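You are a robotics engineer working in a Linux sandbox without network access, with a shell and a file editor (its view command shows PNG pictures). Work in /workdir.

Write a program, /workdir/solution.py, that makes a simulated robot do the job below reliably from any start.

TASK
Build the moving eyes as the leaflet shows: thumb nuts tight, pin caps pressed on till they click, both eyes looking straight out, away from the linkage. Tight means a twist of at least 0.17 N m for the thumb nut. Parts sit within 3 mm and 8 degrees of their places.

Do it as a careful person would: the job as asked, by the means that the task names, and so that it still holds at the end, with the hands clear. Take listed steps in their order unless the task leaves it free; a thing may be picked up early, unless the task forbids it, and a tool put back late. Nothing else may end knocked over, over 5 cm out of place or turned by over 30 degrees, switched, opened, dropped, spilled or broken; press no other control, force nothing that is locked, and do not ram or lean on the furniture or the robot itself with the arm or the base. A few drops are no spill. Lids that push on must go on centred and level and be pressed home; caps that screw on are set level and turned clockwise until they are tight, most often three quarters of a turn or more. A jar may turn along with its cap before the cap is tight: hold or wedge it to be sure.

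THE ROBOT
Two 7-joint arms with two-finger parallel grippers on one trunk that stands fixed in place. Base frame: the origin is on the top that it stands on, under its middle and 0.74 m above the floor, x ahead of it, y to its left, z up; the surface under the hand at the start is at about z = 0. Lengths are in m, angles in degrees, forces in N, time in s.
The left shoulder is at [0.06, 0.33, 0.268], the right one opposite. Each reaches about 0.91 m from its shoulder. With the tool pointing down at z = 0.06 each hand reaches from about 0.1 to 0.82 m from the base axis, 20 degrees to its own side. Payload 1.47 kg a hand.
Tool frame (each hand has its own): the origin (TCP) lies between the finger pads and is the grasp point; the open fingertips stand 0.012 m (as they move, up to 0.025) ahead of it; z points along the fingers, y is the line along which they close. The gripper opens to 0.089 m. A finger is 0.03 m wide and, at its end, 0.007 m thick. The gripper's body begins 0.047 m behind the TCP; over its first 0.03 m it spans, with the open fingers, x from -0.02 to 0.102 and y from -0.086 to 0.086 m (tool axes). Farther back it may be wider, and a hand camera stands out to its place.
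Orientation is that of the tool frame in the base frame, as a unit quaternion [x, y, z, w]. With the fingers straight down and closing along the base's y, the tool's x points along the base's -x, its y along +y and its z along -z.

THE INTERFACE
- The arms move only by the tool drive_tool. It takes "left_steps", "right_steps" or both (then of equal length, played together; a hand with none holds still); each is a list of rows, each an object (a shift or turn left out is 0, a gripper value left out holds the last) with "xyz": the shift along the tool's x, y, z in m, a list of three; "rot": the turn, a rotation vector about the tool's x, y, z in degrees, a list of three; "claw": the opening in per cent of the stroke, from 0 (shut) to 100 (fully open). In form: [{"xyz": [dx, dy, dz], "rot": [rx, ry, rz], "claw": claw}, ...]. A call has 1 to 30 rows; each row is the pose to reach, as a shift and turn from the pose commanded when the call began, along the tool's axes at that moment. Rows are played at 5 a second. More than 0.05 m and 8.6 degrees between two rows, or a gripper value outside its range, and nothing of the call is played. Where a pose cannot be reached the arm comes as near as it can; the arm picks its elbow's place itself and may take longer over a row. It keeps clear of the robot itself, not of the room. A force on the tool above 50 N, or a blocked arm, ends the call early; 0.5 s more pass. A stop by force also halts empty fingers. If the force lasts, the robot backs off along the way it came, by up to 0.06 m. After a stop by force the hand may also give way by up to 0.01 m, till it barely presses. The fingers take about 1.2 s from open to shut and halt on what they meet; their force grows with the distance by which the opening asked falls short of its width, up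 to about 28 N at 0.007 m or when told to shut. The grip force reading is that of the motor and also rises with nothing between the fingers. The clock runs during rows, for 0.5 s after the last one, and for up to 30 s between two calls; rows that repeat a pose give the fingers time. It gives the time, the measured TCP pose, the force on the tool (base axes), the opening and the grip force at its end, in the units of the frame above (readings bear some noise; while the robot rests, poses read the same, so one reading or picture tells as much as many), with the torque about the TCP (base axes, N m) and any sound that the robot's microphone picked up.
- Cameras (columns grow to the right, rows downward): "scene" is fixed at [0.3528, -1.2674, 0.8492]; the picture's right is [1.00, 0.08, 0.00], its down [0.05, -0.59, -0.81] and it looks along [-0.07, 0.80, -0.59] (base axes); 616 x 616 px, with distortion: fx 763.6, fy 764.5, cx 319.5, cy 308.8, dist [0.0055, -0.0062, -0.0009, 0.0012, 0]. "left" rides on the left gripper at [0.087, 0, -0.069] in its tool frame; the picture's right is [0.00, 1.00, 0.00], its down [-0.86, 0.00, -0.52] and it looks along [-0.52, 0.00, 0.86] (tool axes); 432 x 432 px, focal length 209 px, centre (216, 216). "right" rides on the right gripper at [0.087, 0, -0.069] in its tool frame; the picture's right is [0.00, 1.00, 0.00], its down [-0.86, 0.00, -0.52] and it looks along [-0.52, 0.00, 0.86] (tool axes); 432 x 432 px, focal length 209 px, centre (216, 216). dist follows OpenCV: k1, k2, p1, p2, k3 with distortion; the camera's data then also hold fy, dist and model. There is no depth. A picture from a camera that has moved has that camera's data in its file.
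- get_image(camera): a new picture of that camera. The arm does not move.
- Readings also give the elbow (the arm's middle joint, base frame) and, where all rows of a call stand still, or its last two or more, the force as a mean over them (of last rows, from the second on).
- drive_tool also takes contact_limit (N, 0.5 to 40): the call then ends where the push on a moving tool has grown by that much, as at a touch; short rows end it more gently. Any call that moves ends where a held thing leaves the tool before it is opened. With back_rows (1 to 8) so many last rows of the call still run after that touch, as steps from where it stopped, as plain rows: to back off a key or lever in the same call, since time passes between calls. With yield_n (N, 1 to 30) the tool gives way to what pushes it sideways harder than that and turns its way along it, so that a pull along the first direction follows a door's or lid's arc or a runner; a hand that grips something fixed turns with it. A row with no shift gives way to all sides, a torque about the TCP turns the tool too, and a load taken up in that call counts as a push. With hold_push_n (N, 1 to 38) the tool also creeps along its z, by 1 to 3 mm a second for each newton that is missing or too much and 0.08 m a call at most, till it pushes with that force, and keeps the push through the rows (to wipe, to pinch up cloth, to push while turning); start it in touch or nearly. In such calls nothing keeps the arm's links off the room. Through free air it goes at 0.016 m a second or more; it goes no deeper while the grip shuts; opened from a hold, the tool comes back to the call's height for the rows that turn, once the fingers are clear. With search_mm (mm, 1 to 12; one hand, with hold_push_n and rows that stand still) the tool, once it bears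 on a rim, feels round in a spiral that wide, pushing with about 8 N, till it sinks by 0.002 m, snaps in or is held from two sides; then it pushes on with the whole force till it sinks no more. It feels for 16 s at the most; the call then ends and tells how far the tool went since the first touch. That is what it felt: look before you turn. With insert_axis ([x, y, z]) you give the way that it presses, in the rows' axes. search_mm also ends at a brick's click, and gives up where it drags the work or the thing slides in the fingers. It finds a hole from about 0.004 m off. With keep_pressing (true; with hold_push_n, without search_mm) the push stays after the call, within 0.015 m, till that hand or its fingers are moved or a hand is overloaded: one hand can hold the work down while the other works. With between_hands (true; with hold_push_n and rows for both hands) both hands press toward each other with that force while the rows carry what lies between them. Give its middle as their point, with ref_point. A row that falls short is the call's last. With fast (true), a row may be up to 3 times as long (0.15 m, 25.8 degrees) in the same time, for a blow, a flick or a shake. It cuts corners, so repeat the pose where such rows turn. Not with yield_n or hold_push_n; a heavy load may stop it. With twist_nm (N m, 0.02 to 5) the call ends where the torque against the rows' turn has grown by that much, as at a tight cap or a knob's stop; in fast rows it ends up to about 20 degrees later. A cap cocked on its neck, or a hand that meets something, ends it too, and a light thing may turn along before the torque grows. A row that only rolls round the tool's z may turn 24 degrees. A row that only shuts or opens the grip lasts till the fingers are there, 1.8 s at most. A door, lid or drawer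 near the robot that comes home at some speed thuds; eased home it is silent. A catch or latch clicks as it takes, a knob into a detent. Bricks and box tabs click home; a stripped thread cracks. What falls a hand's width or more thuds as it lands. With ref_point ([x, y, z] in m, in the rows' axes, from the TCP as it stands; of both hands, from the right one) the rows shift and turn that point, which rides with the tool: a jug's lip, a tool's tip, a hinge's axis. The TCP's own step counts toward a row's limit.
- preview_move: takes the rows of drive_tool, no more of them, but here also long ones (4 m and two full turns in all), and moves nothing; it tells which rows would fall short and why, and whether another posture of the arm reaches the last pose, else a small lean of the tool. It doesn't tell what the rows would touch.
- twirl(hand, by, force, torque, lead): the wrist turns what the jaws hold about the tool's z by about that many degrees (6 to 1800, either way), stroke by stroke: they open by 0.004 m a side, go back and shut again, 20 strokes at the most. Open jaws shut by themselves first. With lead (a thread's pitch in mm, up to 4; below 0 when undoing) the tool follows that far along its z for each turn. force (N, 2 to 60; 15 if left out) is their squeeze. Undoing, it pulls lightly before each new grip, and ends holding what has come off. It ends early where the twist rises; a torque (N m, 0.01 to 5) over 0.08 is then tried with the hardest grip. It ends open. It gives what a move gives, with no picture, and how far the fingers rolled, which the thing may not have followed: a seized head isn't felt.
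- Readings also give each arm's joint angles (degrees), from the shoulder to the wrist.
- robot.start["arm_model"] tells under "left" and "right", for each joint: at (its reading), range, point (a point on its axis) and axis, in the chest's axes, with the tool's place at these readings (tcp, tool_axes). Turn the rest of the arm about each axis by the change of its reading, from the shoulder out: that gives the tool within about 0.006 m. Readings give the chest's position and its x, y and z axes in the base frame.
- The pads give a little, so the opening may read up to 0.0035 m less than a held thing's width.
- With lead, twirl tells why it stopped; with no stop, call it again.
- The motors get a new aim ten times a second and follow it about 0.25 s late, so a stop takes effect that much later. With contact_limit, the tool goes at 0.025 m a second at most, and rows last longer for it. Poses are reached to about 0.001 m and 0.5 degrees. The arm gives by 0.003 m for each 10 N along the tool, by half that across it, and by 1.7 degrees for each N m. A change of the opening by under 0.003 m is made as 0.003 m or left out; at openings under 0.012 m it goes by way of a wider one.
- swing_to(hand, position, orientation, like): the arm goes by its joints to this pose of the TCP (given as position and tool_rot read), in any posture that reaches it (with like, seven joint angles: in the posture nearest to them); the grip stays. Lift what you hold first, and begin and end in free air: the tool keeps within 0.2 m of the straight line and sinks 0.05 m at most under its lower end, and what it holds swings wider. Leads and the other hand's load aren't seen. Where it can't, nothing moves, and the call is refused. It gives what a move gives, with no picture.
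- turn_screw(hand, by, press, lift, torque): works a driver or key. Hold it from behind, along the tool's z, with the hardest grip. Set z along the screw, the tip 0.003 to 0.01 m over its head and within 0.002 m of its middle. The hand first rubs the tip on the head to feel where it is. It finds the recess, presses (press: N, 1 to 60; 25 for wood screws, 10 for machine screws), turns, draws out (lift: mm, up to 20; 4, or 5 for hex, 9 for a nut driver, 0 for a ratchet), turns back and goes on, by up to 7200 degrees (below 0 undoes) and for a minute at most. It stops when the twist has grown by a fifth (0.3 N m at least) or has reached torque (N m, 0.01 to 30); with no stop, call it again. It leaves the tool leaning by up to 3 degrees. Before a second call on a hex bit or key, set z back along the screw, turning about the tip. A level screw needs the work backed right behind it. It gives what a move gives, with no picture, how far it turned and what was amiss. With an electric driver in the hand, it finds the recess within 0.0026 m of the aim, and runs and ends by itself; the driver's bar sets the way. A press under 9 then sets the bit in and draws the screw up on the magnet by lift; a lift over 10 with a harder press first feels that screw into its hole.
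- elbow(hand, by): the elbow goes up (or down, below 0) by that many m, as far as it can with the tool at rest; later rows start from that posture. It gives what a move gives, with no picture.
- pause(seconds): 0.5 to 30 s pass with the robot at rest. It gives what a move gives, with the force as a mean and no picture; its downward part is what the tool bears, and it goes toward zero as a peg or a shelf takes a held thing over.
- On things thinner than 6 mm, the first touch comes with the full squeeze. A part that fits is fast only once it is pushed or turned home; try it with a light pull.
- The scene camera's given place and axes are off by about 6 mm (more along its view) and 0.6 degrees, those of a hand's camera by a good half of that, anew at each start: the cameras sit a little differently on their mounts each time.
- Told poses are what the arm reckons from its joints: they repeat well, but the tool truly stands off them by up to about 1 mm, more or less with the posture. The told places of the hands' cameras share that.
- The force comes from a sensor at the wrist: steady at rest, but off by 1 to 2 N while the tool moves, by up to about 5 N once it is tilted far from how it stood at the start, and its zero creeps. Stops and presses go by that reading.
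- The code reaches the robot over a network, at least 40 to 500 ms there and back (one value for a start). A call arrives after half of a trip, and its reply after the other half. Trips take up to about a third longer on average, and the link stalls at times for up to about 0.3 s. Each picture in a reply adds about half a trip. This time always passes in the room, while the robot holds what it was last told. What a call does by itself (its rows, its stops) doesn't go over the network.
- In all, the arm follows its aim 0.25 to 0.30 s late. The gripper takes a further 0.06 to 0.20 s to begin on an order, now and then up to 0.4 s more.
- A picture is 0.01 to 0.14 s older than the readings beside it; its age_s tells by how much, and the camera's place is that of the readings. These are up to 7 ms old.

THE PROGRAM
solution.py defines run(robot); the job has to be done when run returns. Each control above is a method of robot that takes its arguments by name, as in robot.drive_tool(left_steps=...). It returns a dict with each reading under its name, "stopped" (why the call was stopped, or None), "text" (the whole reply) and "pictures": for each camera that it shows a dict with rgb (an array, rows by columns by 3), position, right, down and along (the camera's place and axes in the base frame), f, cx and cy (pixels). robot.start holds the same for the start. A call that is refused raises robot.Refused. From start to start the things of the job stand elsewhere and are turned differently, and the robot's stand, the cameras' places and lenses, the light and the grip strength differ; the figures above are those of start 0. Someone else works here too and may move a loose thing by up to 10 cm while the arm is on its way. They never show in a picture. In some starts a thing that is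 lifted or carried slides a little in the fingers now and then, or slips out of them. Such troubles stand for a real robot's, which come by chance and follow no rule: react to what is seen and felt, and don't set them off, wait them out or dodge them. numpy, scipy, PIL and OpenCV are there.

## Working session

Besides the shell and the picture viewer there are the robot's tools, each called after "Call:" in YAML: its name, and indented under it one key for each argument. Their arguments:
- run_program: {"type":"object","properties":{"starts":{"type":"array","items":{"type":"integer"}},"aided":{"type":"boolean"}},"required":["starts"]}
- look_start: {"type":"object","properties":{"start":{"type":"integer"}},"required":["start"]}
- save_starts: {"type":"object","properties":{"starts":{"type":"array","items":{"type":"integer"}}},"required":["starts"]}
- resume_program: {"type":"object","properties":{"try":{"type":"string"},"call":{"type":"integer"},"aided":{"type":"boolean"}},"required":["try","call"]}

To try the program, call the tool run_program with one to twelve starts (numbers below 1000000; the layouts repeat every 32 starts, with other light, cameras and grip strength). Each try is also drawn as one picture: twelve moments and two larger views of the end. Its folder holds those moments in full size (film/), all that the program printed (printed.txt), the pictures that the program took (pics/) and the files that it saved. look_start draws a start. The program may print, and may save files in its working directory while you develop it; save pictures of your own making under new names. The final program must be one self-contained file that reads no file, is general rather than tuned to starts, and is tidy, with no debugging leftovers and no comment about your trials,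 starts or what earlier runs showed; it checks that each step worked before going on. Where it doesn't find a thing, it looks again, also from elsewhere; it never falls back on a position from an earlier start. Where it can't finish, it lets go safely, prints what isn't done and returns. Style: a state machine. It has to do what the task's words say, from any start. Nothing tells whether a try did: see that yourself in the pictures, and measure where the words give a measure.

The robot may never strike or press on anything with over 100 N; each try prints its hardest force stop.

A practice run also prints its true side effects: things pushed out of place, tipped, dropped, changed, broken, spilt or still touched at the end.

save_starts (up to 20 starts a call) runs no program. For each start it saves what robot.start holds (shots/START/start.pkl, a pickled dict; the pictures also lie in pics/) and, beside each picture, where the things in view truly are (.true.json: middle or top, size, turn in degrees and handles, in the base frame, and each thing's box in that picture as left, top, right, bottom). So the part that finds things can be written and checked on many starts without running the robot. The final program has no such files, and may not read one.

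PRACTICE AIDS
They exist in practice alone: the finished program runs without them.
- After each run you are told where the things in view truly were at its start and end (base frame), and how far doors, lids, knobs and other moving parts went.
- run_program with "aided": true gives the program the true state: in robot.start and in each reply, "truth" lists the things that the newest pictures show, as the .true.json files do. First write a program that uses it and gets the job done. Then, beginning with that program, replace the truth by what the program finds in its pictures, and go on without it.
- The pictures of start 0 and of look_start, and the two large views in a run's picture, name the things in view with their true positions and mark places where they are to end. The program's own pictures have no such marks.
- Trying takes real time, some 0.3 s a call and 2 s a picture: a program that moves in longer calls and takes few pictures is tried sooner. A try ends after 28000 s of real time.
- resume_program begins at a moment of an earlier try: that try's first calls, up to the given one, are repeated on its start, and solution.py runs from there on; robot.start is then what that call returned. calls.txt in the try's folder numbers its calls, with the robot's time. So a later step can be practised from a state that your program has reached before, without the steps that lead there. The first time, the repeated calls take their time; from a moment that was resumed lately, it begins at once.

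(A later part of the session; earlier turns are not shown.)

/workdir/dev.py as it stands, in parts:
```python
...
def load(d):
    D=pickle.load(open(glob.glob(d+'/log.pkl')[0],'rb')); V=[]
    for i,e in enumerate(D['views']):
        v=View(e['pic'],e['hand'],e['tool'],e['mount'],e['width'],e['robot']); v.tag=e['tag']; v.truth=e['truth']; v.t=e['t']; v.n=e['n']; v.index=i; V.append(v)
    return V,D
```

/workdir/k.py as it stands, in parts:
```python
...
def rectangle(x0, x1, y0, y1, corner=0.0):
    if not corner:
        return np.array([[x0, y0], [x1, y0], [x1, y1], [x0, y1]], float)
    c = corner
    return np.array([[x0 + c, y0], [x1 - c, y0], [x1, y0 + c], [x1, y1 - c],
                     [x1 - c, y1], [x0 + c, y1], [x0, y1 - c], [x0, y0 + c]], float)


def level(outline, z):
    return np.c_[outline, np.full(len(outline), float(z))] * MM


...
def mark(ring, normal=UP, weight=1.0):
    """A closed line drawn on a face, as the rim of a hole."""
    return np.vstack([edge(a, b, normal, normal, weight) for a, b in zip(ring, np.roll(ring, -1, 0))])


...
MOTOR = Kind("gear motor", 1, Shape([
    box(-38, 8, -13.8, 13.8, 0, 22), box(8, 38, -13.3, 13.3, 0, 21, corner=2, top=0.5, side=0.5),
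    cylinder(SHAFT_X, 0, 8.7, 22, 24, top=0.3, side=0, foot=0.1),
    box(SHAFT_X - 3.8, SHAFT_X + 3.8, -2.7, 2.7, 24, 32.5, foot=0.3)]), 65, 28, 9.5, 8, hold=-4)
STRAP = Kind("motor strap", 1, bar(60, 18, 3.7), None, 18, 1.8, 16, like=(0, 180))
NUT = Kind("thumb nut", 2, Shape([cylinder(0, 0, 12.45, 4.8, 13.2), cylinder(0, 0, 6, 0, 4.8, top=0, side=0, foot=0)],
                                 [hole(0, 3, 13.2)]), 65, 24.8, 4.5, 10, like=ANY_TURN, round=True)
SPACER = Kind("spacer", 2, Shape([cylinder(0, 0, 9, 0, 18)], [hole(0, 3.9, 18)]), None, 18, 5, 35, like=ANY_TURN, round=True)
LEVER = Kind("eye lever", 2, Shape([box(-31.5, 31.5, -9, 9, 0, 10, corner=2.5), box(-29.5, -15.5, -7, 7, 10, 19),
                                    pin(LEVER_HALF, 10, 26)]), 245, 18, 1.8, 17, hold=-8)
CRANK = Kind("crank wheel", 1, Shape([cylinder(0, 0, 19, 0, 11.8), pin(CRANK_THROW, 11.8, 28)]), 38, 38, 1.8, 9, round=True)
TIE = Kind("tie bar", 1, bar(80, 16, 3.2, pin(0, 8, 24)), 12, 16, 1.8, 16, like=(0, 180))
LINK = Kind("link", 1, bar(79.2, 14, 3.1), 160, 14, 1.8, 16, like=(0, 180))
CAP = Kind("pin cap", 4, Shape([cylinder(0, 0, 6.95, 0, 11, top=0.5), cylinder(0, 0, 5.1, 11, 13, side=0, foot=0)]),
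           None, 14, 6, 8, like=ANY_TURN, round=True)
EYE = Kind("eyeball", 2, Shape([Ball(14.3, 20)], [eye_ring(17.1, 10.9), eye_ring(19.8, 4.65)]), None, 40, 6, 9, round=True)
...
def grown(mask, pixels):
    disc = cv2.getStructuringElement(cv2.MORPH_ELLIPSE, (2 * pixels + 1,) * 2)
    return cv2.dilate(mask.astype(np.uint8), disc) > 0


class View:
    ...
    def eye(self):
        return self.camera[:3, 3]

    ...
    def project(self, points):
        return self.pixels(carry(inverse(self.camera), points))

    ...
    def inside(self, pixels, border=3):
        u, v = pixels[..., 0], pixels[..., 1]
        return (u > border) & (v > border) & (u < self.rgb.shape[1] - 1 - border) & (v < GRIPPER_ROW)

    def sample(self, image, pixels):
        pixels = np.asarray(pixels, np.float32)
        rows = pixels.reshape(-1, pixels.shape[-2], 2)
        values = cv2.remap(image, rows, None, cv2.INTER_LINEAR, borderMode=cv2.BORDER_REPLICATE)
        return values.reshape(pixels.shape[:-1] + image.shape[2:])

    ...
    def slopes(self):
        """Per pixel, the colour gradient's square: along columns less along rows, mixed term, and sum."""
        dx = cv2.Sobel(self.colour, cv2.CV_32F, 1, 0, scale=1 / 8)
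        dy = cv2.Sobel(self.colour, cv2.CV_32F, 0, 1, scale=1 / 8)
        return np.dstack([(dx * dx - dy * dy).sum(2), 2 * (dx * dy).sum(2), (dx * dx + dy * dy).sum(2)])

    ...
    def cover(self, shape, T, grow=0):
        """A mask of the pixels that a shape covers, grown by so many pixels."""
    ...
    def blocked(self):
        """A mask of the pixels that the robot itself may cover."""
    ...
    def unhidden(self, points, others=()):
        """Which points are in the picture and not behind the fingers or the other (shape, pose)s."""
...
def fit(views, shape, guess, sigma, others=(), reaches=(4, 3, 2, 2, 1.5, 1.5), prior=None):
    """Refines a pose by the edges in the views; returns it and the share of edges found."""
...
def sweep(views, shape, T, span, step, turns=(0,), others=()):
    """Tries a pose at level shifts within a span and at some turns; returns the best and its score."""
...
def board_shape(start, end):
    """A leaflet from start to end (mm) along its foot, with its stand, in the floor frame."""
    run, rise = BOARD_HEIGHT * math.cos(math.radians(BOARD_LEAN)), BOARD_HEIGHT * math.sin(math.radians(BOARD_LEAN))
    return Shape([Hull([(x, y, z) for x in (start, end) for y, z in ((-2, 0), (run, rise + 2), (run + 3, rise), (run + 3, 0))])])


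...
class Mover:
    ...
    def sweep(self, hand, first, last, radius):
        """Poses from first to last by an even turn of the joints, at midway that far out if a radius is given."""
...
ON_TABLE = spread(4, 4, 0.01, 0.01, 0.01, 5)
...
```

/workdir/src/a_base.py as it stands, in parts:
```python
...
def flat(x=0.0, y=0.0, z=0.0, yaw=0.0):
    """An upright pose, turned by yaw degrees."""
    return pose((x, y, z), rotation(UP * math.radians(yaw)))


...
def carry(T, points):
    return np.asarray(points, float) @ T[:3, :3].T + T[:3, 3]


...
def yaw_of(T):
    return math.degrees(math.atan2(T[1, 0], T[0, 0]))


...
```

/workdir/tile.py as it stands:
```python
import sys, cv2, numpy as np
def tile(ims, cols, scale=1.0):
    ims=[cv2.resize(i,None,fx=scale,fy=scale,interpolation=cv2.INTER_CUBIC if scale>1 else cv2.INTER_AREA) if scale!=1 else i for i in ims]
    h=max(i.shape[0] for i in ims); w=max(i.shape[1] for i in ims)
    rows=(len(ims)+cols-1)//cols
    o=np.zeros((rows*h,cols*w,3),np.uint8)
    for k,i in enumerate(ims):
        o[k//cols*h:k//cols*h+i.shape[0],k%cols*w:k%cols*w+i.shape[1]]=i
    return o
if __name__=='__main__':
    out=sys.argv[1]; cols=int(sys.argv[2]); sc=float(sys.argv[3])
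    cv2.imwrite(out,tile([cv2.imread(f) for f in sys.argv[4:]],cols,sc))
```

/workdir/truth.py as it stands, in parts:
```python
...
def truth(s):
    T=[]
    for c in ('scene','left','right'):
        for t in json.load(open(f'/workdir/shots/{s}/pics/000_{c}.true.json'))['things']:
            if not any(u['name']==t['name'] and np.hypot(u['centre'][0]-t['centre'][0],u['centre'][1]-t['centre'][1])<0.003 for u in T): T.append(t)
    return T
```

```bash
cd /workdir && cat e6.py e7.py dev.py fake.py show.py d1.py truth.py
```

```text
import time
def seen_cells(camera, cells, spheres, room):
    local=carry(inverse(camera),cells); uv=215.5+209*local[:,:2]/np.maximum(local[:,2:],1e-3)
    ok=(uv[:,0]>15)&(uv[:,0]<416)&(uv[:,1]>15)&((uv[:,1]<250)|((uv[:,1]<335)&(np.abs(uv[:,0]-215.5)<70)))
    eye=camera[:3,3]; rays=cells-eye; d=np.linalg.norm(rays,axis=1); ok&=d<0.52
    u=rays/d[:,None]; off=spheres[0]-eye; al=u@off.T
    ok&=~(((off**2).sum(1)-al**2<(spheres[1]+0.01)**2)&(al>0)&(al<d[:,None])).any(1)
    return ok
@recorded
def run(robot):
    rig=Rig(robot); mv=Mover(rig); pts=[]
    for h in HANDS:
        V=[rig.view_of(h,robot.start['pictures'][h])]
        T=rig.tool(h); back=unit((rig.arms[h].shoulder-T[:3,3])*[1,1,0])
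        for k in (1,2):
            rig.line(h,pose(back*0.022*k+UP*0.015*k)@T); V.append(rig.look(h))
        pts.append(corner_points(V))
    F,inl=leaning_plane(np.vstack(pts)); print('plane',len(inl),yaw_of(F),F[:3,3]); EXTRA['floor']=F; EXTRA['inl']=inl
    if len(inl)<20: return
    mv.room=[(board_shape(-2000,2000),F),(wall_shape(),F)]
    g=np.mgrid[-0.02:0.86:0.03,-0.7:0.71:0.03].reshape(2,-1).T; cells=np.c_[g,np.zeros(len(g))]
    loc=carry(inverse(F),cells); rr=np.array([np.linalg.norm(g-rig.arms[h].shoulder[:2],axis=1) for h in HANDS]).min(0)
    cells=cells[(loc[:,1]<0.08)&(rr<0.78)&(rr>0.09)&(loc[:,1]>-0.55)]
    left=np.ones(len(cells),bool); TAG[0]='survey'
    for h in ('left','right'):
        arm=rig.arms[h]; rv=mv.column(other(h)); C=[]; t0=time.time()
        for r,b,y in itertools.product((0.3,0.43,0.56),range(-90,91,22),(45,110,180,250,315)):
            T=flat(*arm.shoulder[:2],0,b)@downward(r,0,0.30,y)
            if hand_gap(T,STROKE,mv.room)>0.025 and mv.ease(h,T)>0.4:
                inner=arm.spheres(arm.solve(T))[0]
                C.append((T,seen_cells(T@rig.mounts[h],cells,(np.vstack([rv[0],inner[0]]),np.r_[rv[1],inner[1]]),mv.room)))
        mine=(cells[:,1]>-0.0) if h=='left' else np.ones(len(cells),bool)
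        for k in range(5):
            j=int(np.argmax([(s&left&mine).sum() for T,s in C])); T,s=C.pop(j)
            if (s&left&mine).sum()<6: break
            t0=time.time()
            try: mv.travel(h,T)
            except Trouble as e: print('TROUBLE',e); continue
            v=rig.look(h); left&=~seen_cells(v.camera,cells,v.robot,mv.room)
    print(left.sum(),len(cells),rig.state['t'])
import time
SPEC={'gear motor':(28,9,0,2,0),'motor strap':(18,1.5,0,2,0),'thumb nut':(24.8,4,0,0,0),'white spacer':(18,6,0,0,0),'blue eye lever':(18,1.5,-12,2,0),
'orange crank wheel':(38,1.5,0,0,-90),'red tie bar':(16,1.5,0,2,0),'green link':(14,1.5,0,2,0),'pin cap':(14,6,0,0,0),'eyeball':(40,7,0,0,-90)}
LA=math.degrees(math.atan2(36.9,72))
STEPS=[('gear motor',(61.5,38.5,5,0),1,45),('motor strap',(85.5,38.5,27,90),2,24),('thumb nut',(85.5,8.5,35,0),0,16),('thumb nut',(85.5,68.5,35,0),0,16),
('white spacer',(-72.5,-56.5,5,0),0,39),('white spacer',(7.5,-56.5,5,0),0,39),('blue eye lever',(-72.5,-34,23,90),1,21),('blue eye lever',(7.5,-34,23,90),1,21),
('orange crank wheel',(39.5,38.5,29,-90),1,13),('red tie bar',(-32.5,-11.5,33,0),2,20),('green link',(3.5,6.95,41,LA),2,20),
('pin cap',(-72.5,-11.5,41,0),0,12),('pin cap',(7.5,-11.5,41,0),0,12),('pin cap',(-32.5,-11.5,49,0),0,12),('pin cap',(39.5,25.4,49,0),0,12),
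('eyeball',(-72.5,-56.5,33,-90),1,14),('eyeball',(7.5,-56.5,33,-90),1,14)]
def tpose(t):
    return flat(t['centre'][0],t['centre'][1],t['foot_top_z'][0],t['yaw']+SPEC.get(t['name'],(0,)*5)[4])
class X:
    def __init__(s,robot):
        s.robot=robot; s.rig=Rig(robot); s.mv=Mover(s.rig); s.T=[]
        F=flat(0.236,0.236,0,-45); s.mv.room=[(board_shape(-2000,2000),F),(wall_shape(),F)]
    def look(s,h,tag):
        TAG[0]=tag; v=s.rig.look(h); s.merge(); return v
    def merge(s):
        for t in s.robot.truth or []:
            s.T=[u for u in s.T if not (u['name']==t['name'] and np.linalg.norm(np.array(u['centre'])-t['centre'])<0.012)]+[t]
    def near(s,name,p):
        return min([t for t in s.robot.truth if t['name']==name],key=lambda t:np.linalg.norm(np.array(t['centre'])-p),default=None)
    def say(s,h,what,ref):
        r=s.rig.state; txt=r['text']
        extra=[l for l in txt.split('\n') if not l.startswith(('left_','right_','chest','t:','stopped')) and 'joints allow' not in l]
        print('  ',what,'d',((s.rig.tool(h)[:3,3]-ref[:3,3])/MM).round(1),'F',r[h+'_ft_force'],'M',r[h+'_torque'],'w',r[h+'_grip_width'],(r['stopped'] or '')[15:75],'|',' '.join(extra)[:260],'t',r['t'])
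    def option(s,name,P,target,fold):
        w,tip,gx,gf,_=SPEC[name]; best=(0,None)
        nb=[(Shape([box(-u['size'][0]*500,u['size'][0]*500,-u['size'][1]*500,u['size'][1]*500,0,u['size'][2]*1000 if 'plate' not in u['name'] else 28)]),flat(*u['centre'][:2],0,u['yaw'])) for u in s.T if u['name'] in list(SPEC)+['eye drive plate'] and np.linalg.norm(np.array(u['centre'][:2])-P[:2,3])>0.005]
        for h in HANDS:
            for y in (range(0,360,30) if gf==0 else (0,180)):
                G=downward(gx*MM,0,tip*MM+finger_reach(w*MM),y); e=s.mv.ease(h,P@G)
                if e<=0 or hand_gap(P@G,w*MM+0.012,s.mv.room+nb)<0.003: continue
                for k in ({0:range(0,360,30),1:(0,),2:(0,180)}[fold]):
                    Q=target@turned(z=k); e2=s.mv.ease(h,Q@G)
                    if e2>0 and hand_gap(Q@G,w*MM+0.012,s.mv.room)>0.01:
                        q1,q2=s.rig.arms[h].solve(P@G),s.rig.arms[h].solve(Q@G)
                        sc=min(e,e2)-abs(q2[6])/1000-abs(q1[6]-q2[6])/3000+1
                        if sc>best[0]: best=(sc,(h,G,Q))
        return best[1]
    def step(s,i):
        name,tg,fold,entry=STEPS[i]; rig=s.rig; w=SPEC[name][0]*MM
        plate=tpose([t for t in s.T if 'plate' in t['name']][-1]); target=plate@flat(tg[0]*MM,tg[1]*MM,(tg[2]+4)*MM,tg[3])
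        for t in s.T:
            if t['name']==name and t['foot_top_z'][0]<0.002:
                P=tpose(t); o=s.option(name,P,target,fold)
                if o: break
        else: print(i,name,'NO OPTION'); return
        h,G,Q=o; s.T.remove(t); print(i,name,h,'call',s.robot.n)
        s.mv.clutter=[(Shape([box(-113,113,-87,87,0,70)]),plate)]
        s.mv.travel(h,raised(P@G,0.07)); rig.grip(h,w+0.012); s.look(h,f'{i}:above')
        if fold==0: P=flat(*P[:3,3],yaw_of(tpose(t)))
        s.T=[u for u in s.T if not (u['name']==name and np.linalg.norm(np.array(u['centre'][:2])-P[:2,3])<0.012)]
        rig.line(h,P@G); s.look(h,f'{i}:at'); rig.grip(h,w-0.008); s.say(h,'grip',P@G)
        rig.line(h,raised(P@G,0.03)); s.look(h,f'{i}:held')
        s.mv.travel(h,raised(Q@G,max(entry*MM+0.02,0.085-Q[2,3]))); s.look(h,f'{i}:high')
        rig.line(h,raised(Q@G,entry*MM)); s.look(h,f'{i}:hover')
        t=s.near(name,rig.tool(h)[:3,3]); H=tpose(t) if t and np.linalg.norm(np.array(t['centre'])-rig.tool(h)[:3,3])<0.04 else raised(Q,entry*MM); t=t or {'tilt':None}; pl=s.near('eye drive plate',plate[:3,3])
        print('   hover truth err',((H[:3,3]-raised(Q,entry*MM)[:3,3])/MM).round(1),round(wrap(yaw_of(H)-yaw_of(Q)),1),t['tilt'],pl and (pl['centre'],pl['yaw']))
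        d=Q[:3,3]-H[:3,3]; d[2]=0; E=pose(d)@Q@G
        rig.line(h,raised(E,entry*MM))
        rig.drive(h,rig.rows(h,between(rig.tool(h),raised(E,-0.004),0.003)),contact_limit=5); s.say(h,'down',E); s.look(h,f'{i}:down')
        if name=='thumb nut':
            rig.drive(h,[{}]*5,hold_push_n=8,search_mm=3); s.say(h,'search',E)
            for k in range(4):
                rig.call('twirl',hand=h,by=720,lead=1.0,torque=0.25); s.say(h,'twirl',E); s.look(h,f'{i}:twirl'); print('    ',s.near(name,Q[:3,3]),s.near('eye drive plate',Q[:3,3]))
                if rig.state['stopped']: break
        else:
            if rig.tool(h)[2,3]-E[2,3]>0.003:
                rig.drive(h,[{}]*5,hold_push_n=12,search_mm=3); s.say(h,'search',E); s.look(h,f'{i}:search')
            if name=='eyeball':
                rig.drive(h,[{'xyz':[0,0,0.001*k]} for k in range(1,16)],contact_limit=15); s.say(h,'press',E)
        rig.grip(h,w+0.008); s.say(h,'open',E); s.look(h,f'{i}:open')
        if name in ('pin cap','eyeball'):
            top=13 if name=='pin cap' else 34
            K=flat(*rig.tool(h)[:2,3],Q[2,3]+top*MM+finger_reach(0),yaw_of(E)+180)@DOWN
            rig.line(h,raised(K,0.008)); rig.grip(h,0)
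            for F in (4,10,16,22,30,38):
                rig.drive(h,[{'xyz':[0,0,0.001*k]} for k in range(1,25)],contact_limit=F); s.say(h,f'tip{F}',K)
            s.look(h,f'{i}:tip')
        rig.line(h,raised(rig.tool(h),0.06)); s.look(h,f'{i}:after'); t=s.near(name,Q[:3,3])
        if t: print('   END',((tpose(t)[:3,3]-Q[:3,3])/MM).round(1),round(wrap(yaw_of(tpose(t))-yaw_of(Q)),1),t['tilt'],t['foot_top_z'])
        s.T=[u for u in s.T if u['foot_top_z'][0]<0.002 and not (u['name']==name and np.linalg.norm(np.array(u['centre'][:2])-P[:2,3])<0.012)]
@recorded
def run(robot):
    x=X(robot); x.merge(); x.look('left','first'); x.look('right','first')
    for i in range(*RANGE):
        try: x.step(i)
        except Trouble as e: print('TROUBLE',e); break
RANGE=(12,17)
from k import *
import pickle,time
from tile import tile
np.set_printoptions(precision=3,suppress=True,linewidth=200)
MOUNT0=pose((0.0867,0,-0.0694),np.array([[0,1,0],unit([-0.856,0,-0.517]),unit([-0.517,0,0.856])]).T)
def mkview(e,mount=MOUNT0,src='tool'):
    p=e['pic']; C=pose(p['position'],Rotation.from_matrix(np.array([p['right'],p['down'],p['along']]).T).as_matrix())
    T=C@inverse(MOUNT0)
    if src=='tool': T[:3,3]=e['tools'][e['hand']][:3,3]
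    return View(p,T,mount,e['widths'][e['hand']])
def overlay(v,items,s=3,crop=None,size=None,gain=0.7):
    im=(255*(v.rgb[...,::-1]/230.).clip(0,1)**gain).astype(np.uint8)
    pts=[]
    for k,(shape,T) in enumerate(items):
        sm=visible_edges(v,shape,T,items[:k]+items[k+1:]); pts.append(v.project(carry(T,sm[:,:3])))
    if crop=='auto':
        P=v.project(carry(items[0][1],items[0][0].corners)); c=(P.min(0)+P.max(0))/2; r=(P.max(0)-P.min(0)).max()/2*1.15+5
        size=size or 300; s=size/2/r; o=c-r; W=H=size
    else: o=np.array([-.5,-.5]); W=int(432*s); H=int(360*s)
    im=cv2.warpAffine(im,np.array([[s,0,-s*o[0]],[0,s,-s*o[1]]]),(W,H),flags=cv2.INTER_CUBIC)
    for k,P in enumerate(pts):
        for p in (P-o)*s: cv2.circle(im,(int(p[0]*8),int(p[1]*8)),8,[(0,255,0),(255,0,255),(255,255,0)][min(k,2)],-1,cv2.LINE_AA,3)
    return im
def bundle(groups,builder,params,free,fitmount=True,psig=2.0,its=(6,5,4,3,3,2,2,2,1.5,1.5,1.5,1.5),tsig=None,vsig=None):
    """groups: list of [views,T]; each has own pose. Shared mount per call."""
    P=dict(params); P0=dict(params); G=len(groups); nf=len(free)
    tsig=spread(10,10,2,0.3,0.3,10) if tsig is None else tsig
    T0=[g[1].copy() for g in groups]
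    for reach in its:
        sh=builder(**P); shs=[builder(**{**P,k:P[k]+1e-3}) for k in free]
        n=nf+6+6*G; A=np.zeros((n,n)); b=np.zeros(n); stats=[]
        for gi,g in enumerate(groups):
            for v in g[0]:
                T=g[1]; eye=carry(inverse(T),v.eye); S=sh.samples(eye); idx=np.flatnonzero(sh.facing(S,eye))
                idx=idx[v.unhidden(carry(T,S[idx,:3]),g[2] if len(g)>2 else ())]; idx=idx[~sh.hides(eye,S[idx,:3],-0.12e-3)]
                if not len(idx): continue
                r,Js,Jc,w,c=match_edges(v,S[idx],T,reach)
                J=np.zeros((len(r),n))
                for j,s2 in enumerate(shs):
                    S2=s2.samples(eye)
                    if len(S2)==len(S): J[:,j]=((S2[idx,:3]-S[idx,:3])*Js[:,:3]).sum(1)/1e-3
                if fitmount: J[:,nf:nf+6]=Jc
                J[:,nf+6+6*gi:nf+12+6*gi]=Js
                ww=w*c*robust(r,reach); A+=(J.T*ww)@J; b+=(J.T*ww)@r; stats.append((np.sqrt((w*c*r*r).sum()/(w*c).sum()),(w*c*np.exp(-(r/1.2)**2)).sum()/w.sum()))
            sl=slice(nf+6+6*gi,nf+12+6*gi); A[sl,sl]+=np.diag(1/tsig**2); b[sl]-=step_between(T0[gi],g[1])/tsig**2
        A[:nf,:nf]+=np.eye(nf)/psig**2; b[:nf]-=np.array([P[k]-P0[k] for k in free])/psig**2
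        A[nf:nf+6,nf:nf+6]+=np.diag(1/spread(3,3,3,1,1,1)**2)
        d=np.linalg.solve(A,b)
        for j,k in enumerate(free): P[k]+=d[j]
        for gi,g in enumerate(groups):
            g[1]=g[1]@nudge(d[nf+6+6*gi:nf+12+6*gi])
            for v in g[0]: v.mount=v.mount@nudge(d[nf:nf+6])
    sd=np.sqrt(np.diag(np.linalg.inv(A)))
    print(' '.join(f'{k}={P[k]:.2f}({sd[j]:.2f})' for j,k in enumerate(free))); print('rms,support',np.mean(stats,0))
    return P
def tri(obs):
    A=np.zeros((3,3));b=np.zeros(3)
    for v,p in obs:
        d=unit(v.rays(np.array(p,float))); M=np.eye(3)-np.outer(d,d); A+=M; b+=M@v.eye
    return np.linalg.solve(A,b)
import glob
def load(d):
    D=pickle.load(open(glob.glob(d+'/log.pkl')[0],'rb')); V=[]
    for i,e in enumerate(D['views']):
        v=View(e['pic'],e['hand'],e['tool'],e['mount'],e['width'],e['robot']); v.tag=e['tag']; v.truth=e['truth']; v.t=e['t']; v.n=e['n']; v.index=i; V.append(v)
    return V,D
from dev import *
class Fake:
    class Refused(Exception): pass
    def __init__(s,start): s.start=start
    def preview_move(s,**k): return {'text':'ok'}
def rig_at(D,n=None):
    r=Rig(Fake(D['start']))
    for c in D['calls']:
        if n is not None and c[0]>n: break
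        if 'left_position' in c[3]: r.state=c[3]
    return r
import sys,re
from dev import *
V,D=load(sys.argv[1]); pat=sys.argv[2]; cols=int(sys.argv[3]) if len(sys.argv)>3 else 4; sc=float(sys.argv[4]) if len(sys.argv)>4 else 1
ims=[]
for v in V:
    if re.search(pat,v.tag) or re.fullmatch(pat,'#%d'%v.index):
        im=(255*(v.rgb[:360,:,::-1]/220.).clip(0,1)**0.7).astype(np.uint8).copy()
        cv2.putText(im,f'{v.index} {v.tag}',(4,350),0,0.55,(0,255,255),1); ims.append(im)
cv2.imwrite('tmp/a.png',tile(ims[:24],cols,sc))
from dev import *
import sys
runs=sorted(glob.glob('runs/014_*'))+['runs/012_start0','runs/012_start15']
for d in runs:
    V,D=load(d); F=D['extra']['floor']; room=[(board_shape(-2000,2000),F),(wall_shape(),F)]
    t=[t for v in V for t in v.truth if 'plate' in t['name']][0]; P=flat(*t['centre'][:2],0,t['yaw']); out=[]
    for v in V:
        if v.tag!='survey' and v.index%3!=2: continue
        t0=time.time(); T=find_plate(v,room); sh=visible_share(v,P,room)
        out.append(f"{sh:.2f}:"+('-' if T is None else f"{apart(T,P)[0]*1000:.0f}/{apart(T,P)[1]:.0f}"))
    print(d,' '.join(out),round(time.time()-t0,2))
import json,glob,numpy as np
def truth(s):
    T=[]
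    for c in ('scene','left','right'):
        for t in json.load(open(f'/workdir/shots/{s}/pics/000_{c}.true.json'))['things']:
            if not any(u['name']==t['name'] and np.hypot(u['centre'][0]-t['centre'][0],u['centre'][1]-t['centre'][1])<0.003 for u in T): T.append(t)
    return T
```

View /workdir/start0/pics/000_scene.png

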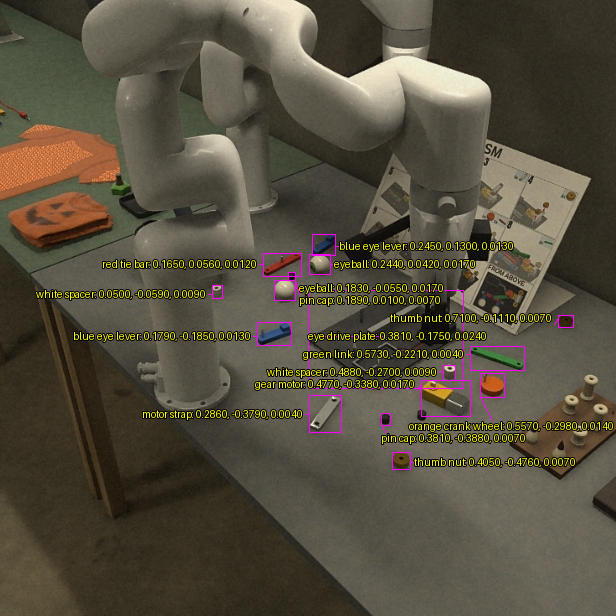

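```bash
cd /workdir && python3 show.py runs/014_start4 'survey' 3 1 && ls runs shots | head -100
```

```text
runs:
002_start1
004_start0
005_start13
006_start13
007_start13
008_start13
009_start26
010_start26
011_start0
011_start1
011_start15
011_start20
012_start0
012_start15
013_start0
013_start15
013_start20
013_start29
014_start1
014_start13
014_start14
014_start16
014_start23
014_start26
014_start4
014_start5
014_start6
014_start9
015_start18
016_start18
017_start18

shots:
0
1
10
11
12
13
14
15
16
17
18
19
2
20
21
22
23
24
25
26
27
28
29
3
30
31
4
5
6
7
8
9
```

View /workdir/tmp/a.png

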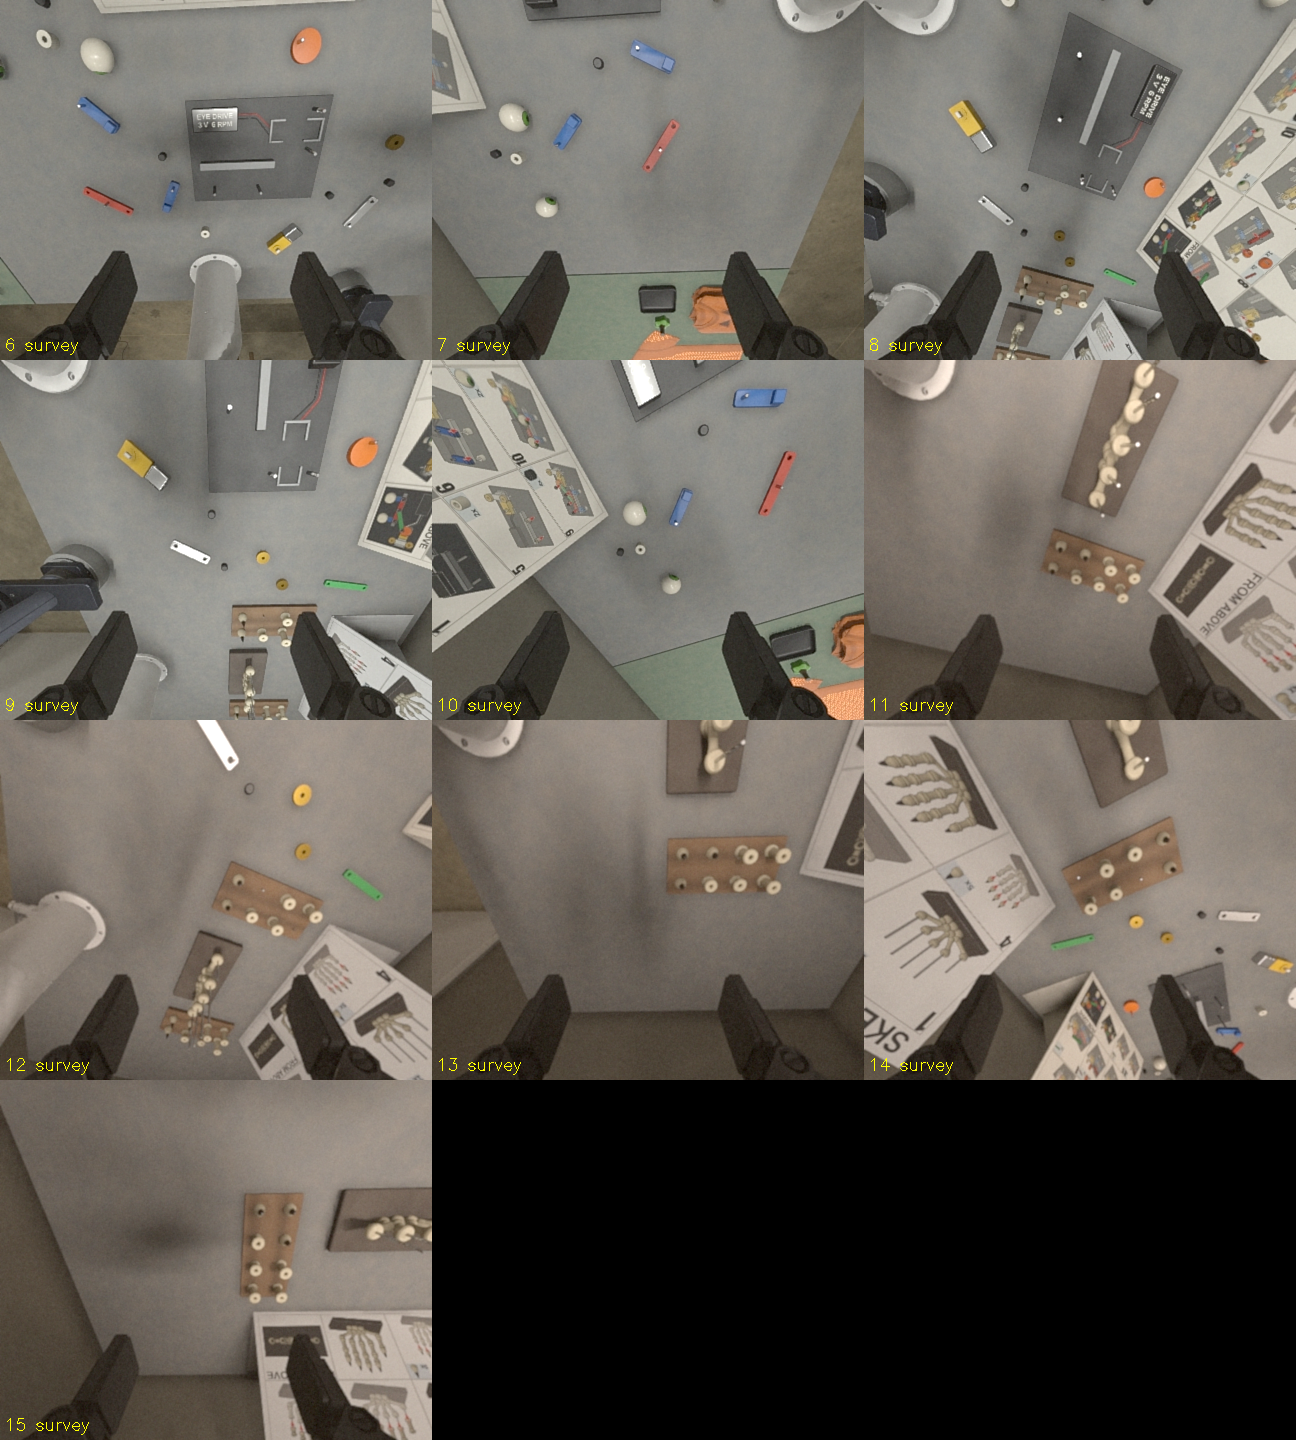

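```bash
cd /workdir && cat > tmp/st.py <<'E'
import sys; sys.path.insert(0,'/workdir')
from truth import truth
import numpy as np, collections
N={'gear motor':1,'motor strap':1,'thumb nut':2,'white spacer':2,'blue eye lever':2,'orange crank wheel':1,'red tie bar':1,'green link':1,'pin cap':4,'eyeball':2}
oth=collections.Counter()
for s in range(32):
    T=truth(s); pl=[t for t in T if 'plate' in t['name']]
    K=[t for t in T if t['name'] in N]
    for t in T:
        if t['name'] not in N: oth[t['name']]+=1
    if not pl: print(s,'no plate'); continue
    c=np.array(pl[0]['centre'][:2]); d=np.array([np.linalg.norm(np.array(t['centre'][:2])-c) for t in K])
    P=np.array([t['centre'][:2] for t in K]); D=np.linalg.norm(P[:,None]-P,axis=2)+np.eye(len(P))
    print(s,len(K),c.round(2),round(pl[0]['yaw']),'dmax %.2f'%d.max(),'minsep %.3f'%D.min(),'x %.2f..%.2f y %.2f..%.2f'%(P[:,0].min(),P[:,0].max(),P[:,1].min(),P[:,1].max()), 'tilts',max(t.get('tilt',0) or 0 for t in K))
print(oth)
E
python3 tmp/st.py; python3 - <<'E'
import sys; sys.path.insert(0,'/workdir')
import os; os.chdir('/workdir')
from dev import *
for d in sorted(glob.glob('runs/014_*'))+['runs/012_start0','runs/012_start15']:
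    D=pickle.load(open(d+'/log.pkl','rb')); F=D['extra']['floor']; print(d,round(yaw_of(F),1),F[:2,3],len(D['views']))
E
```

```text
0 15 [ 0.38 -0.18] -135 dmax 0.35 minsep 0.052 x 0.05..0.71 y -0.48..0.13 tilts 0
1 15 [ 0.35 -0.14] -45 dmax 0.40 minsep 0.074 x 0.11..0.61 y -0.36..0.21 tilts 0
2 15 [ 0.33 -0.15] -42 dmax 0.39 minsep 0.063 x 0.10..0.71 y -0.44..0.17 tilts 0
3 15 [ 0.35 -0.14] -45 dmax 0.38 minsep 0.065 x 0.09..0.61 y -0.36..0.23 tilts 0
4 15 [0.35 0.25] -90 dmax 0.41 minsep 0.041 x 0.16..0.55 y -0.05..0.64 tilts 0
5 15 [ 0.35 -0.14] -45 dmax 0.42 minsep 0.063 x 0.05..0.77 y -0.52..0.24 tilts 0
6 15 [ 0.32 -0.22] 48 dmax 0.46 minsep 0.059 x 0.15..0.71 y -0.48..0.24 tilts 0
7 15 [ 0.32 -0.11] -45 dmax 0.39 minsep 0.050 x 0.04..0.59 y -0.40..0.28 tilts 0
8 15 [0.35 0.25] -86 dmax 0.39 minsep 0.039 x 0.18..0.56 y -0.05..0.58 tilts 0
9 15 [ 0.35 -0.14] -45 dmax 0.40 minsep 0.084 x 0.07..0.60 y -0.43..0.20 tilts 0
10 15 [ 0.35 -0.14] -47 dmax 0.40 minsep 0.056 x 0.13..0.61 y -0.51..0.25 tilts 0
11 15 [ 0.35 -0.14] -45 dmax 0.36 minsep 0.046 x 0.12..0.67 y -0.49..0.09 tilts 0
12 15 [ 0.35 -0.14] -45 dmax 0.34 minsep 0.080 x 0.09..0.59 y -0.42..0.19 tilts 0
13 15 [ 0.35 -0.15] -90 dmax 0.37 minsep 0.062 x 0.16..0.59 y -0.41..0.21 tilts 0
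14 15 [ 0.38 -0.16] 138 dmax 0.44 minsep 0.070 x 0.10..0.68 y -0.45..0.27 tilts 0
15 15 [0.3 0.3] -90 dmax 0.37 minsep 0.040 x 0.16..0.54 y -0.01..0.61 tilts 0
16 15 [ 0.27 -0.27] -134 dmax 0.49 minsep 0.056 x 0.10..0.62 y -0.45..0.21 tilts 0
17 15 [ 0.35 -0.14] -45 dmax 0.33 minsep 0.042 x 0.10..0.67 y -0.44..0.06 tilts 0
18 15 [ 0.35 -0.14] -45 dmax 0.32 minsep 0.054 x 0.11..0.65 y -0.47..0.14 tilts 0
19 15 [ 0.35 -0.14] -45 dmax 0.38 minsep 0.064 x 0.05..0.68 y -0.51..0.17 tilts 0
20 15 [ 0.18 -0.13] -104 dmax 0.54 minsep 0.069 x 0.26..0.57 y -0.34..0.32 tilts 0
21 15 [ 0.34 -0.14] -43 dmax 0.38 minsep 0.044 x 0.08..0.59 y -0.37..0.19 tilts 0
22 15 [ 0.33 -0.13] -48 dmax 0.37 minsep 0.068 x 0.14..0.69 y -0.43..0.15 tilts 0
23 15 [ 0.3  -0.23] 48 dmax 0.39 minsep 0.055 x 0.14..0.62 y -0.45..0.12 tilts 0
24 15 [ 0.32 -0.24] -130 dmax 0.44 minsep 0.059 x 0.08..0.65 y -0.36..0.20 tilts 0
25 15 [ 0.34 -0.13] -44 dmax 0.39 minsep 0.060 x 0.10..0.67 y -0.44..0.26 tilts 0
26 15 [ 0.3 -0.2] -90 dmax 0.37 minsep 0.058 x 0.16..0.51 y -0.46..0.14 tilts 0
27 15 [ 0.35 -0.12] -48 dmax 0.36 minsep 0.035 x 0.10..0.70 y -0.47..0.14 tilts 0
28 15 [ 0.33 -0.21] -46 dmax 0.41 minsep 0.052 x 0.11..0.69 y -0.49..0.20 tilts 0
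29 15 [0.28 0.1 ] -179 dmax 0.41 minsep 0.056 x 0.18..0.50 y -0.23..0.44 tilts 0
30 15 [ 0.35 -0.14] -46 dmax 0.42 minsep 0.050 x 0.08..0.59 y -0.48..0.28 tilts 0
31 15 [ 0.35 -0.14] -45 dmax 0.34 minsep 0.057 x 0.07..0.67 y -0.45..0.18 tilts 0
Counter({'eye drive plate': 32})
runs/014_start1 -45.5 [0.242 0.238] 11
runs/014_start13 -89.5 [0.528 0.005] 14
runs/014_start14 -43.5 [0.216 0.227] 11
runs/014_start16 -45.0 [0.236 0.236] 11
runs/014_start23 -47.0 [0.243 0.226] 11
runs/014_start26 -90.0 [0.492 0.   ] 12
runs/014_start4 -89.5 [0.536 0.005] 16
runs/014_start5 -44.5 [0.234 0.238] 11
runs/014_start6 -45.5 [0.244 0.24 ] 11
runs/014_start9 -44.0 [0.229 0.237] 11
runs/012_start0 -43.0 [0.215 0.231] 12
runs/012_start15 -89.0 [0.476 0.008] 13
```

```bash
cd /workdir && cat > d2.py <<'E'
from dev import *
import sys
runs=sorted(glob.glob('runs/014_*'))+['runs/012_start0','runs/012_start15']
for d in runs:
    V,D=load(d); F=D['extra']['floor']
    t=[t for v in V for t in v.truth if 'plate' in t['name']][0]; P=flat(*t['centre'][:2],0,t['yaw']); out=[]
    for v in V:
        if v.tag!='survey': continue
        ring=carry(P,mark(level(rectangle(-135,135,-110,110),0))[:,:3]); px=v.project(ring); ok=v.inside(px)&(v.sample(v.blocked.astype(np.uint8),px)==0)
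        if ok.sum()<50: continue
        c=np.median(v.sample(v.colour,px)[ok],0); sl=np.sqrt(cv2.GaussianBlur(v.slopes[...,2],(0,0),0.7)); s=v.sample(sl,px)[ok]
        out.append(f"{v.hand[0]} {c[0]:.2f} {c[1]:+.3f} {c[2]:+.3f} n{np.percentile(s,50)*1000:.1f}")
    print(d[-7:],' | '.join(out[:2]+out[-2:]))
E
python3 d2.py; cat tile.py
```

```text
_start1 l 4.83 -0.020 +0.001 n4.4 | r 4.66 +0.030 +0.048 n12.1 | r 4.76 +0.029 +0.051 n11.7 | r 4.71 +0.029 +0.049 n12.6
start13 l 4.87 +0.016 +0.023 n7.6 | l 4.85 +0.017 +0.024 n9.5 | r 4.63 +0.035 +0.047 n7.7 | r 4.61 +0.035 +0.047 n7.0
start14 l 4.95 +0.003 +0.035 n5.4 | r 4.81 +0.001 +0.027 n5.4 | r 4.87 +0.001 +0.027 n6.9 | r 4.93 +0.001 +0.027 n6.5
start16 r 4.80 +0.025 +0.062 n8.5 | r 4.78 +0.024 +0.061 n7.7 | r 4.81 +0.023 +0.059 n9.7 | r 4.74 +0.024 +0.061 n9.8
start23 l 4.74 -0.010 +0.003 n4.3 | r 4.77 -0.020 -0.003 n12.2 | r 4.77 -0.019 -0.000 n15.4 | r 4.76 -0.020 -0.001 n13.4
start26 l 4.85 +0.021 +0.050 n9.0 | l 4.80 +0.022 +0.053 n11.6 | r 4.83 +0.004 +0.032 n7.3 | r 4.89 +0.004 +0.032 n7.1
_start4 l 4.67 +0.003 +0.030 n9.1 | l 4.73 +0.003 +0.028 n8.1 | r 4.75 +0.052 +0.078 n9.6 | r 4.73 +0.053 +0.080 n11.2
_start5 l 5.04 -0.017 +0.027 n5.4 | r 4.90 -0.003 +0.019 n8.8 | r 4.96 -0.001 +0.022 n12.1 | r 4.95 -0.002 +0.020 n9.6
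_start6 l 5.02 +0.003 +0.019 n5.4 | r 4.80 +0.004 +0.020 n7.0 | r 5.02 +0.004 +0.021 n7.0 | r 4.92 +0.004 +0.021 n7.9
_start9 l 4.87 +0.035 +0.045 n7.0 | r 4.82 -0.020 -0.014 n8.7 | r 4.83 -0.021 -0.011 n10.3 | r 4.78 -0.021 -0.013 n10.8
_start0 l 4.80 +0.034 +0.080 n4.3 | r 4.72 +0.030 +0.077 n6.9 | r 4.73 +0.031 +0.080 n10.5 | r 4.73 +0.031 +0.079 n9.0
start15 l 4.77 +0.016 +0.037 n8.7 | l 4.86 +0.016 +0.037 n7.0 | l 4.85 +0.016 +0.038 n6.7 | l 4.78 +0.016 +0.038 n8.7
import sys, cv2, numpy as np
def tile(ims, cols, scale=1.0):
    ims=[cv2.resize(i,None,fx=scale,fy=scale,interpolation=cv2.INTER_CUBIC if scale>1 else cv2.INTER_AREA) if scale!=1 else i for i in ims]
    h=max(i.shape[0] for i in ims); w=max(i.shape[1] for i in ims)
    rows=(len(ims)+cols-1)//cols
    o=np.zeros((rows*h,cols*w,3),np.uint8)
    for k,i in enumerate(ims):
        o[k//cols*h:k//cols*h+i.shape[0],k%cols*w:k%cols*w+i.shape[1]]=i
    return o
if __name__=='__main__':
    out=sys.argv[1]; cols=int(sys.argv[2]); sc=float(sys.argv[3])
    cv2.imwrite(out,tile([cv2.imread(f) for f in sys.argv[4:]],cols,sc))
```

```bash
cd /workdir && cat >> dev.py <<'E'
NAMES={'gear motor':MOTOR,'motor strap':STRAP,'thumb nut':NUT,'white spacer':SPACER,'blue eye lever':LEVER,'orange crank wheel':CRANK,'red tie bar':TIE,'green link':LINK,'pin cap':CAP,'eyeball':EYE}
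def tpose(t):
    return flat(t['centre'][0],t['centre'][1],t['foot_top_z'][0],t['yaw']-90*(t['name'] in('eyeball','orange crank wheel')))
def all_truth(V):
    T=[]
    for v in V:
        for t in v.truth or []:
            if not any(u['name']==t['name'] and np.hypot(u['centre'][0]-t['centre'][0],u['centre'][1]-t['centre'][1])<0.003 for u in T): T.append(t)
    return T
SURVEYS=sorted(glob.glob('runs/014_*'))+['runs/012_start0','runs/012_start15']
E
cat > d3.py <<'E'
from dev import *
import collections
C=collections.defaultdict(list)
for d in SURVEYS:
    V,D=load(d); F=D['extra']['floor']; T=all_truth(V); room=[(board_shape(-2000,2000),F)]
    P=tpose([t for t in T if 'plate' in t['name']][0]); print(d,len(T),end='; ')
    tint={}
    for v in V:
        ring=carry(P,mark(level(rectangle(-135,135,-110,110),0))[:,:3]); px=v.project(ring); ok=v.inside(px)&(v.sample(v.blocked.astype(np.uint8),px)==0)
        if ok.sum()>80 and v.tag=='survey': tint[v.hand]=np.median(v.sample(v.colour,px)[ok],0)
    for v in V:
        if v.tag!='survey' or v.hand not in tint: continue
        for t in T:
            if t['name'] not in NAMES: continue
            K=NAMES[t['name']]; Q=tpose(t); px=v.project(Q[:3,3][None])
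            if not v.inside(px,25)[0] or v.blocked[int(px[0,1]),int(px[0,0])] or np.linalg.norm(v.eye-Q[:3,3])>0.52 or not v.unhidden(Q[:3,3][None]+[0,0,0.01],room)[0]: continue
            Q,_=sweep([v],K.shape,Q,0.012,0.001); Q,s=fit([v],K.shape,Q,ON_TABLE)
            m=v.cover(K.shape,Q); inner=~grown(~m,1); ring=grown(m,6)&~grown(m,3)
            if inner.sum()<4: continue
            c=v.colour[inner].mean(0)-np.r_[np.median(v.colour[ring][:,0]),tint[v.hand][1:]]
            C[K.name].append(np.r_[c,math.degrees(math.atan2(c[2],c[1]))%360,math.hypot(c[1],c[2]),s,m.sum()])
print()
for k,a in C.items():
    a=np.array(a); print(k,len(a)); print(np.percentile(a,[0,5,50,95,100],axis=0).round(2))
E
python3 d3.py
```

```text
runs/014_start1 16; runs/014_start13 16; runs/014_start14 18; runs/014_start16 16; runs/014_start23 16; runs/014_start26 16; runs/014_start4 16; runs/014_start5 16; runs/014_start6 17; runs/014_start9 16; runs/012_start0 17; runs/012_start15 17; 
spacer 41
[[  0.02   0.01   0.03  67.34   0.03   0.68  92.  ]
 [  0.12   0.01   0.03  68.54   0.03   0.69  95.  ]
 [  0.25   0.01   0.04  71.58   0.04   0.79 148.  ]
 [  0.39   0.02   0.04  73.87   0.04   0.85 294.  ]
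 [  0.41   0.02   0.05  77.89   0.05   0.86 373.  ]]
eyeball 42
[[   0.24   -0.01    0.04   67.23    0.04    0.41  267.  ]
 [   0.26   -0.      0.04   68.24    0.04    0.52  306.05]
 [   0.42    0.01    0.05   71.41    0.05    0.76  434.5 ]
 [   0.47    0.02    0.07   92.97    0.07    0.85  926.3 ]
 [   0.49    0.02    0.07   97.09    0.07    0.88 1131.  ]]
tie bar 21
[[  -0.29    0.27    0.15   29.66    0.31    0.61  367.  ]
 [  -0.29    0.3     0.17   29.79    0.35    0.66  369.  ]
 [  -0.19    0.38    0.24   31.7     0.45    0.83  641.  ]
 [   0.02    0.4     0.26   32.83    0.48    0.88 1039.  ]
 [   0.04    0.41    0.26   33.07    0.49    0.9  1232.  ]]
link 21
[[  -0.19   -0.32    0.07  161.3     0.21    0.75  261.  ]
 [  -0.19   -0.31    0.07  161.49    0.23    0.77  342.  ]
 [  -0.1    -0.27    0.08  162.34    0.28    0.82  481.  ]
 [   0.03   -0.22    0.1   163.35    0.32    0.88 1127.  ]
 [   0.06   -0.2     0.1   163.58    0.33    0.91 1146.  ]]
pin cap 57
[[ -0.79  -0.    -0.01   5.     0.     0.38  51.  ]
 [ -0.77   0.    -0.     7.95   0.     0.61  55.8 ]
 [ -0.6    0.01   0.    53.07   0.01   0.75  88.  ]
 [ -0.33   0.01   0.01 337.05   0.02   0.83 176.4 ]
 [ -0.24   0.02   0.03 357.27   0.03   0.84 211.  ]]
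gear motor 32
[[  -0.18    0.05    0.16   69.9     0.16    0.63  504.  ]
 [  -0.15    0.06    0.17   71.52    0.18    0.67  576.05]
 [   0.03    0.07    0.26   76.06    0.27    0.75  896.5 ]
 [   0.38    0.07    0.31   76.89    0.31    0.8  1658.9 ]
 [   0.45    0.08    0.33   76.9     0.34    0.83 1848.  ]]
crank wheel 27
[[ -0.21   0.23   0.22  43.01   0.32   0.79 242.  ]
 [ -0.2    0.26   0.25  44.54   0.36   0.8  245.4 ]
 [ -0.06   0.32   0.4   51.61   0.51   0.86 445.  ]
 [  0.21   0.33   0.48  54.91   0.58   0.9  829.8 ]
 [  0.24   0.34   0.48  55.28   0.59   0.91 941.  ]]
thumb nut 62
[[ -0.6   -0.01  -0.    72.27   0.01   0.63 112.  ]
 [ -0.55   0.03   0.29  72.66   0.3    0.65 120.55]
 [ -0.28   0.11   0.4   75.03   0.41   0.83 214.  ]
 [  0.56   0.12   0.47  84.58   0.48   0.9  433.4 ]
 [  0.74   0.12   0.48 314.65   0.5    0.94 483.  ]]
eye lever 33
[[  -0.27   -0.18   -0.33  241.17    0.25    0.63  267.  ]
 [  -0.25   -0.17   -0.32  241.63    0.26    0.64  292.6 ]
 [  -0.1    -0.14   -0.28  243.86    0.32    0.8   539.  ]
 [   0.08   -0.1    -0.24  246.2     0.36    0.84  866.  ]
 [   0.09   -0.1    -0.23  246.53    0.38    0.89 1024.  ]]
motor strap 27
[[   0.06   -0.01   -0.03   21.84    0.      0.75  284.  ]
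 [   0.15   -0.01   -0.03   24.87    0.      0.78  368.9 ]
 [   0.33   -0.     -0.01  260.82    0.01    0.86  496.  ]
 [   0.71    0.      0.    297.66    0.03    0.92 1132.7 ]
 [   0.72    0.01    0.01  350.69    0.03    0.94 1183.  ]]
```

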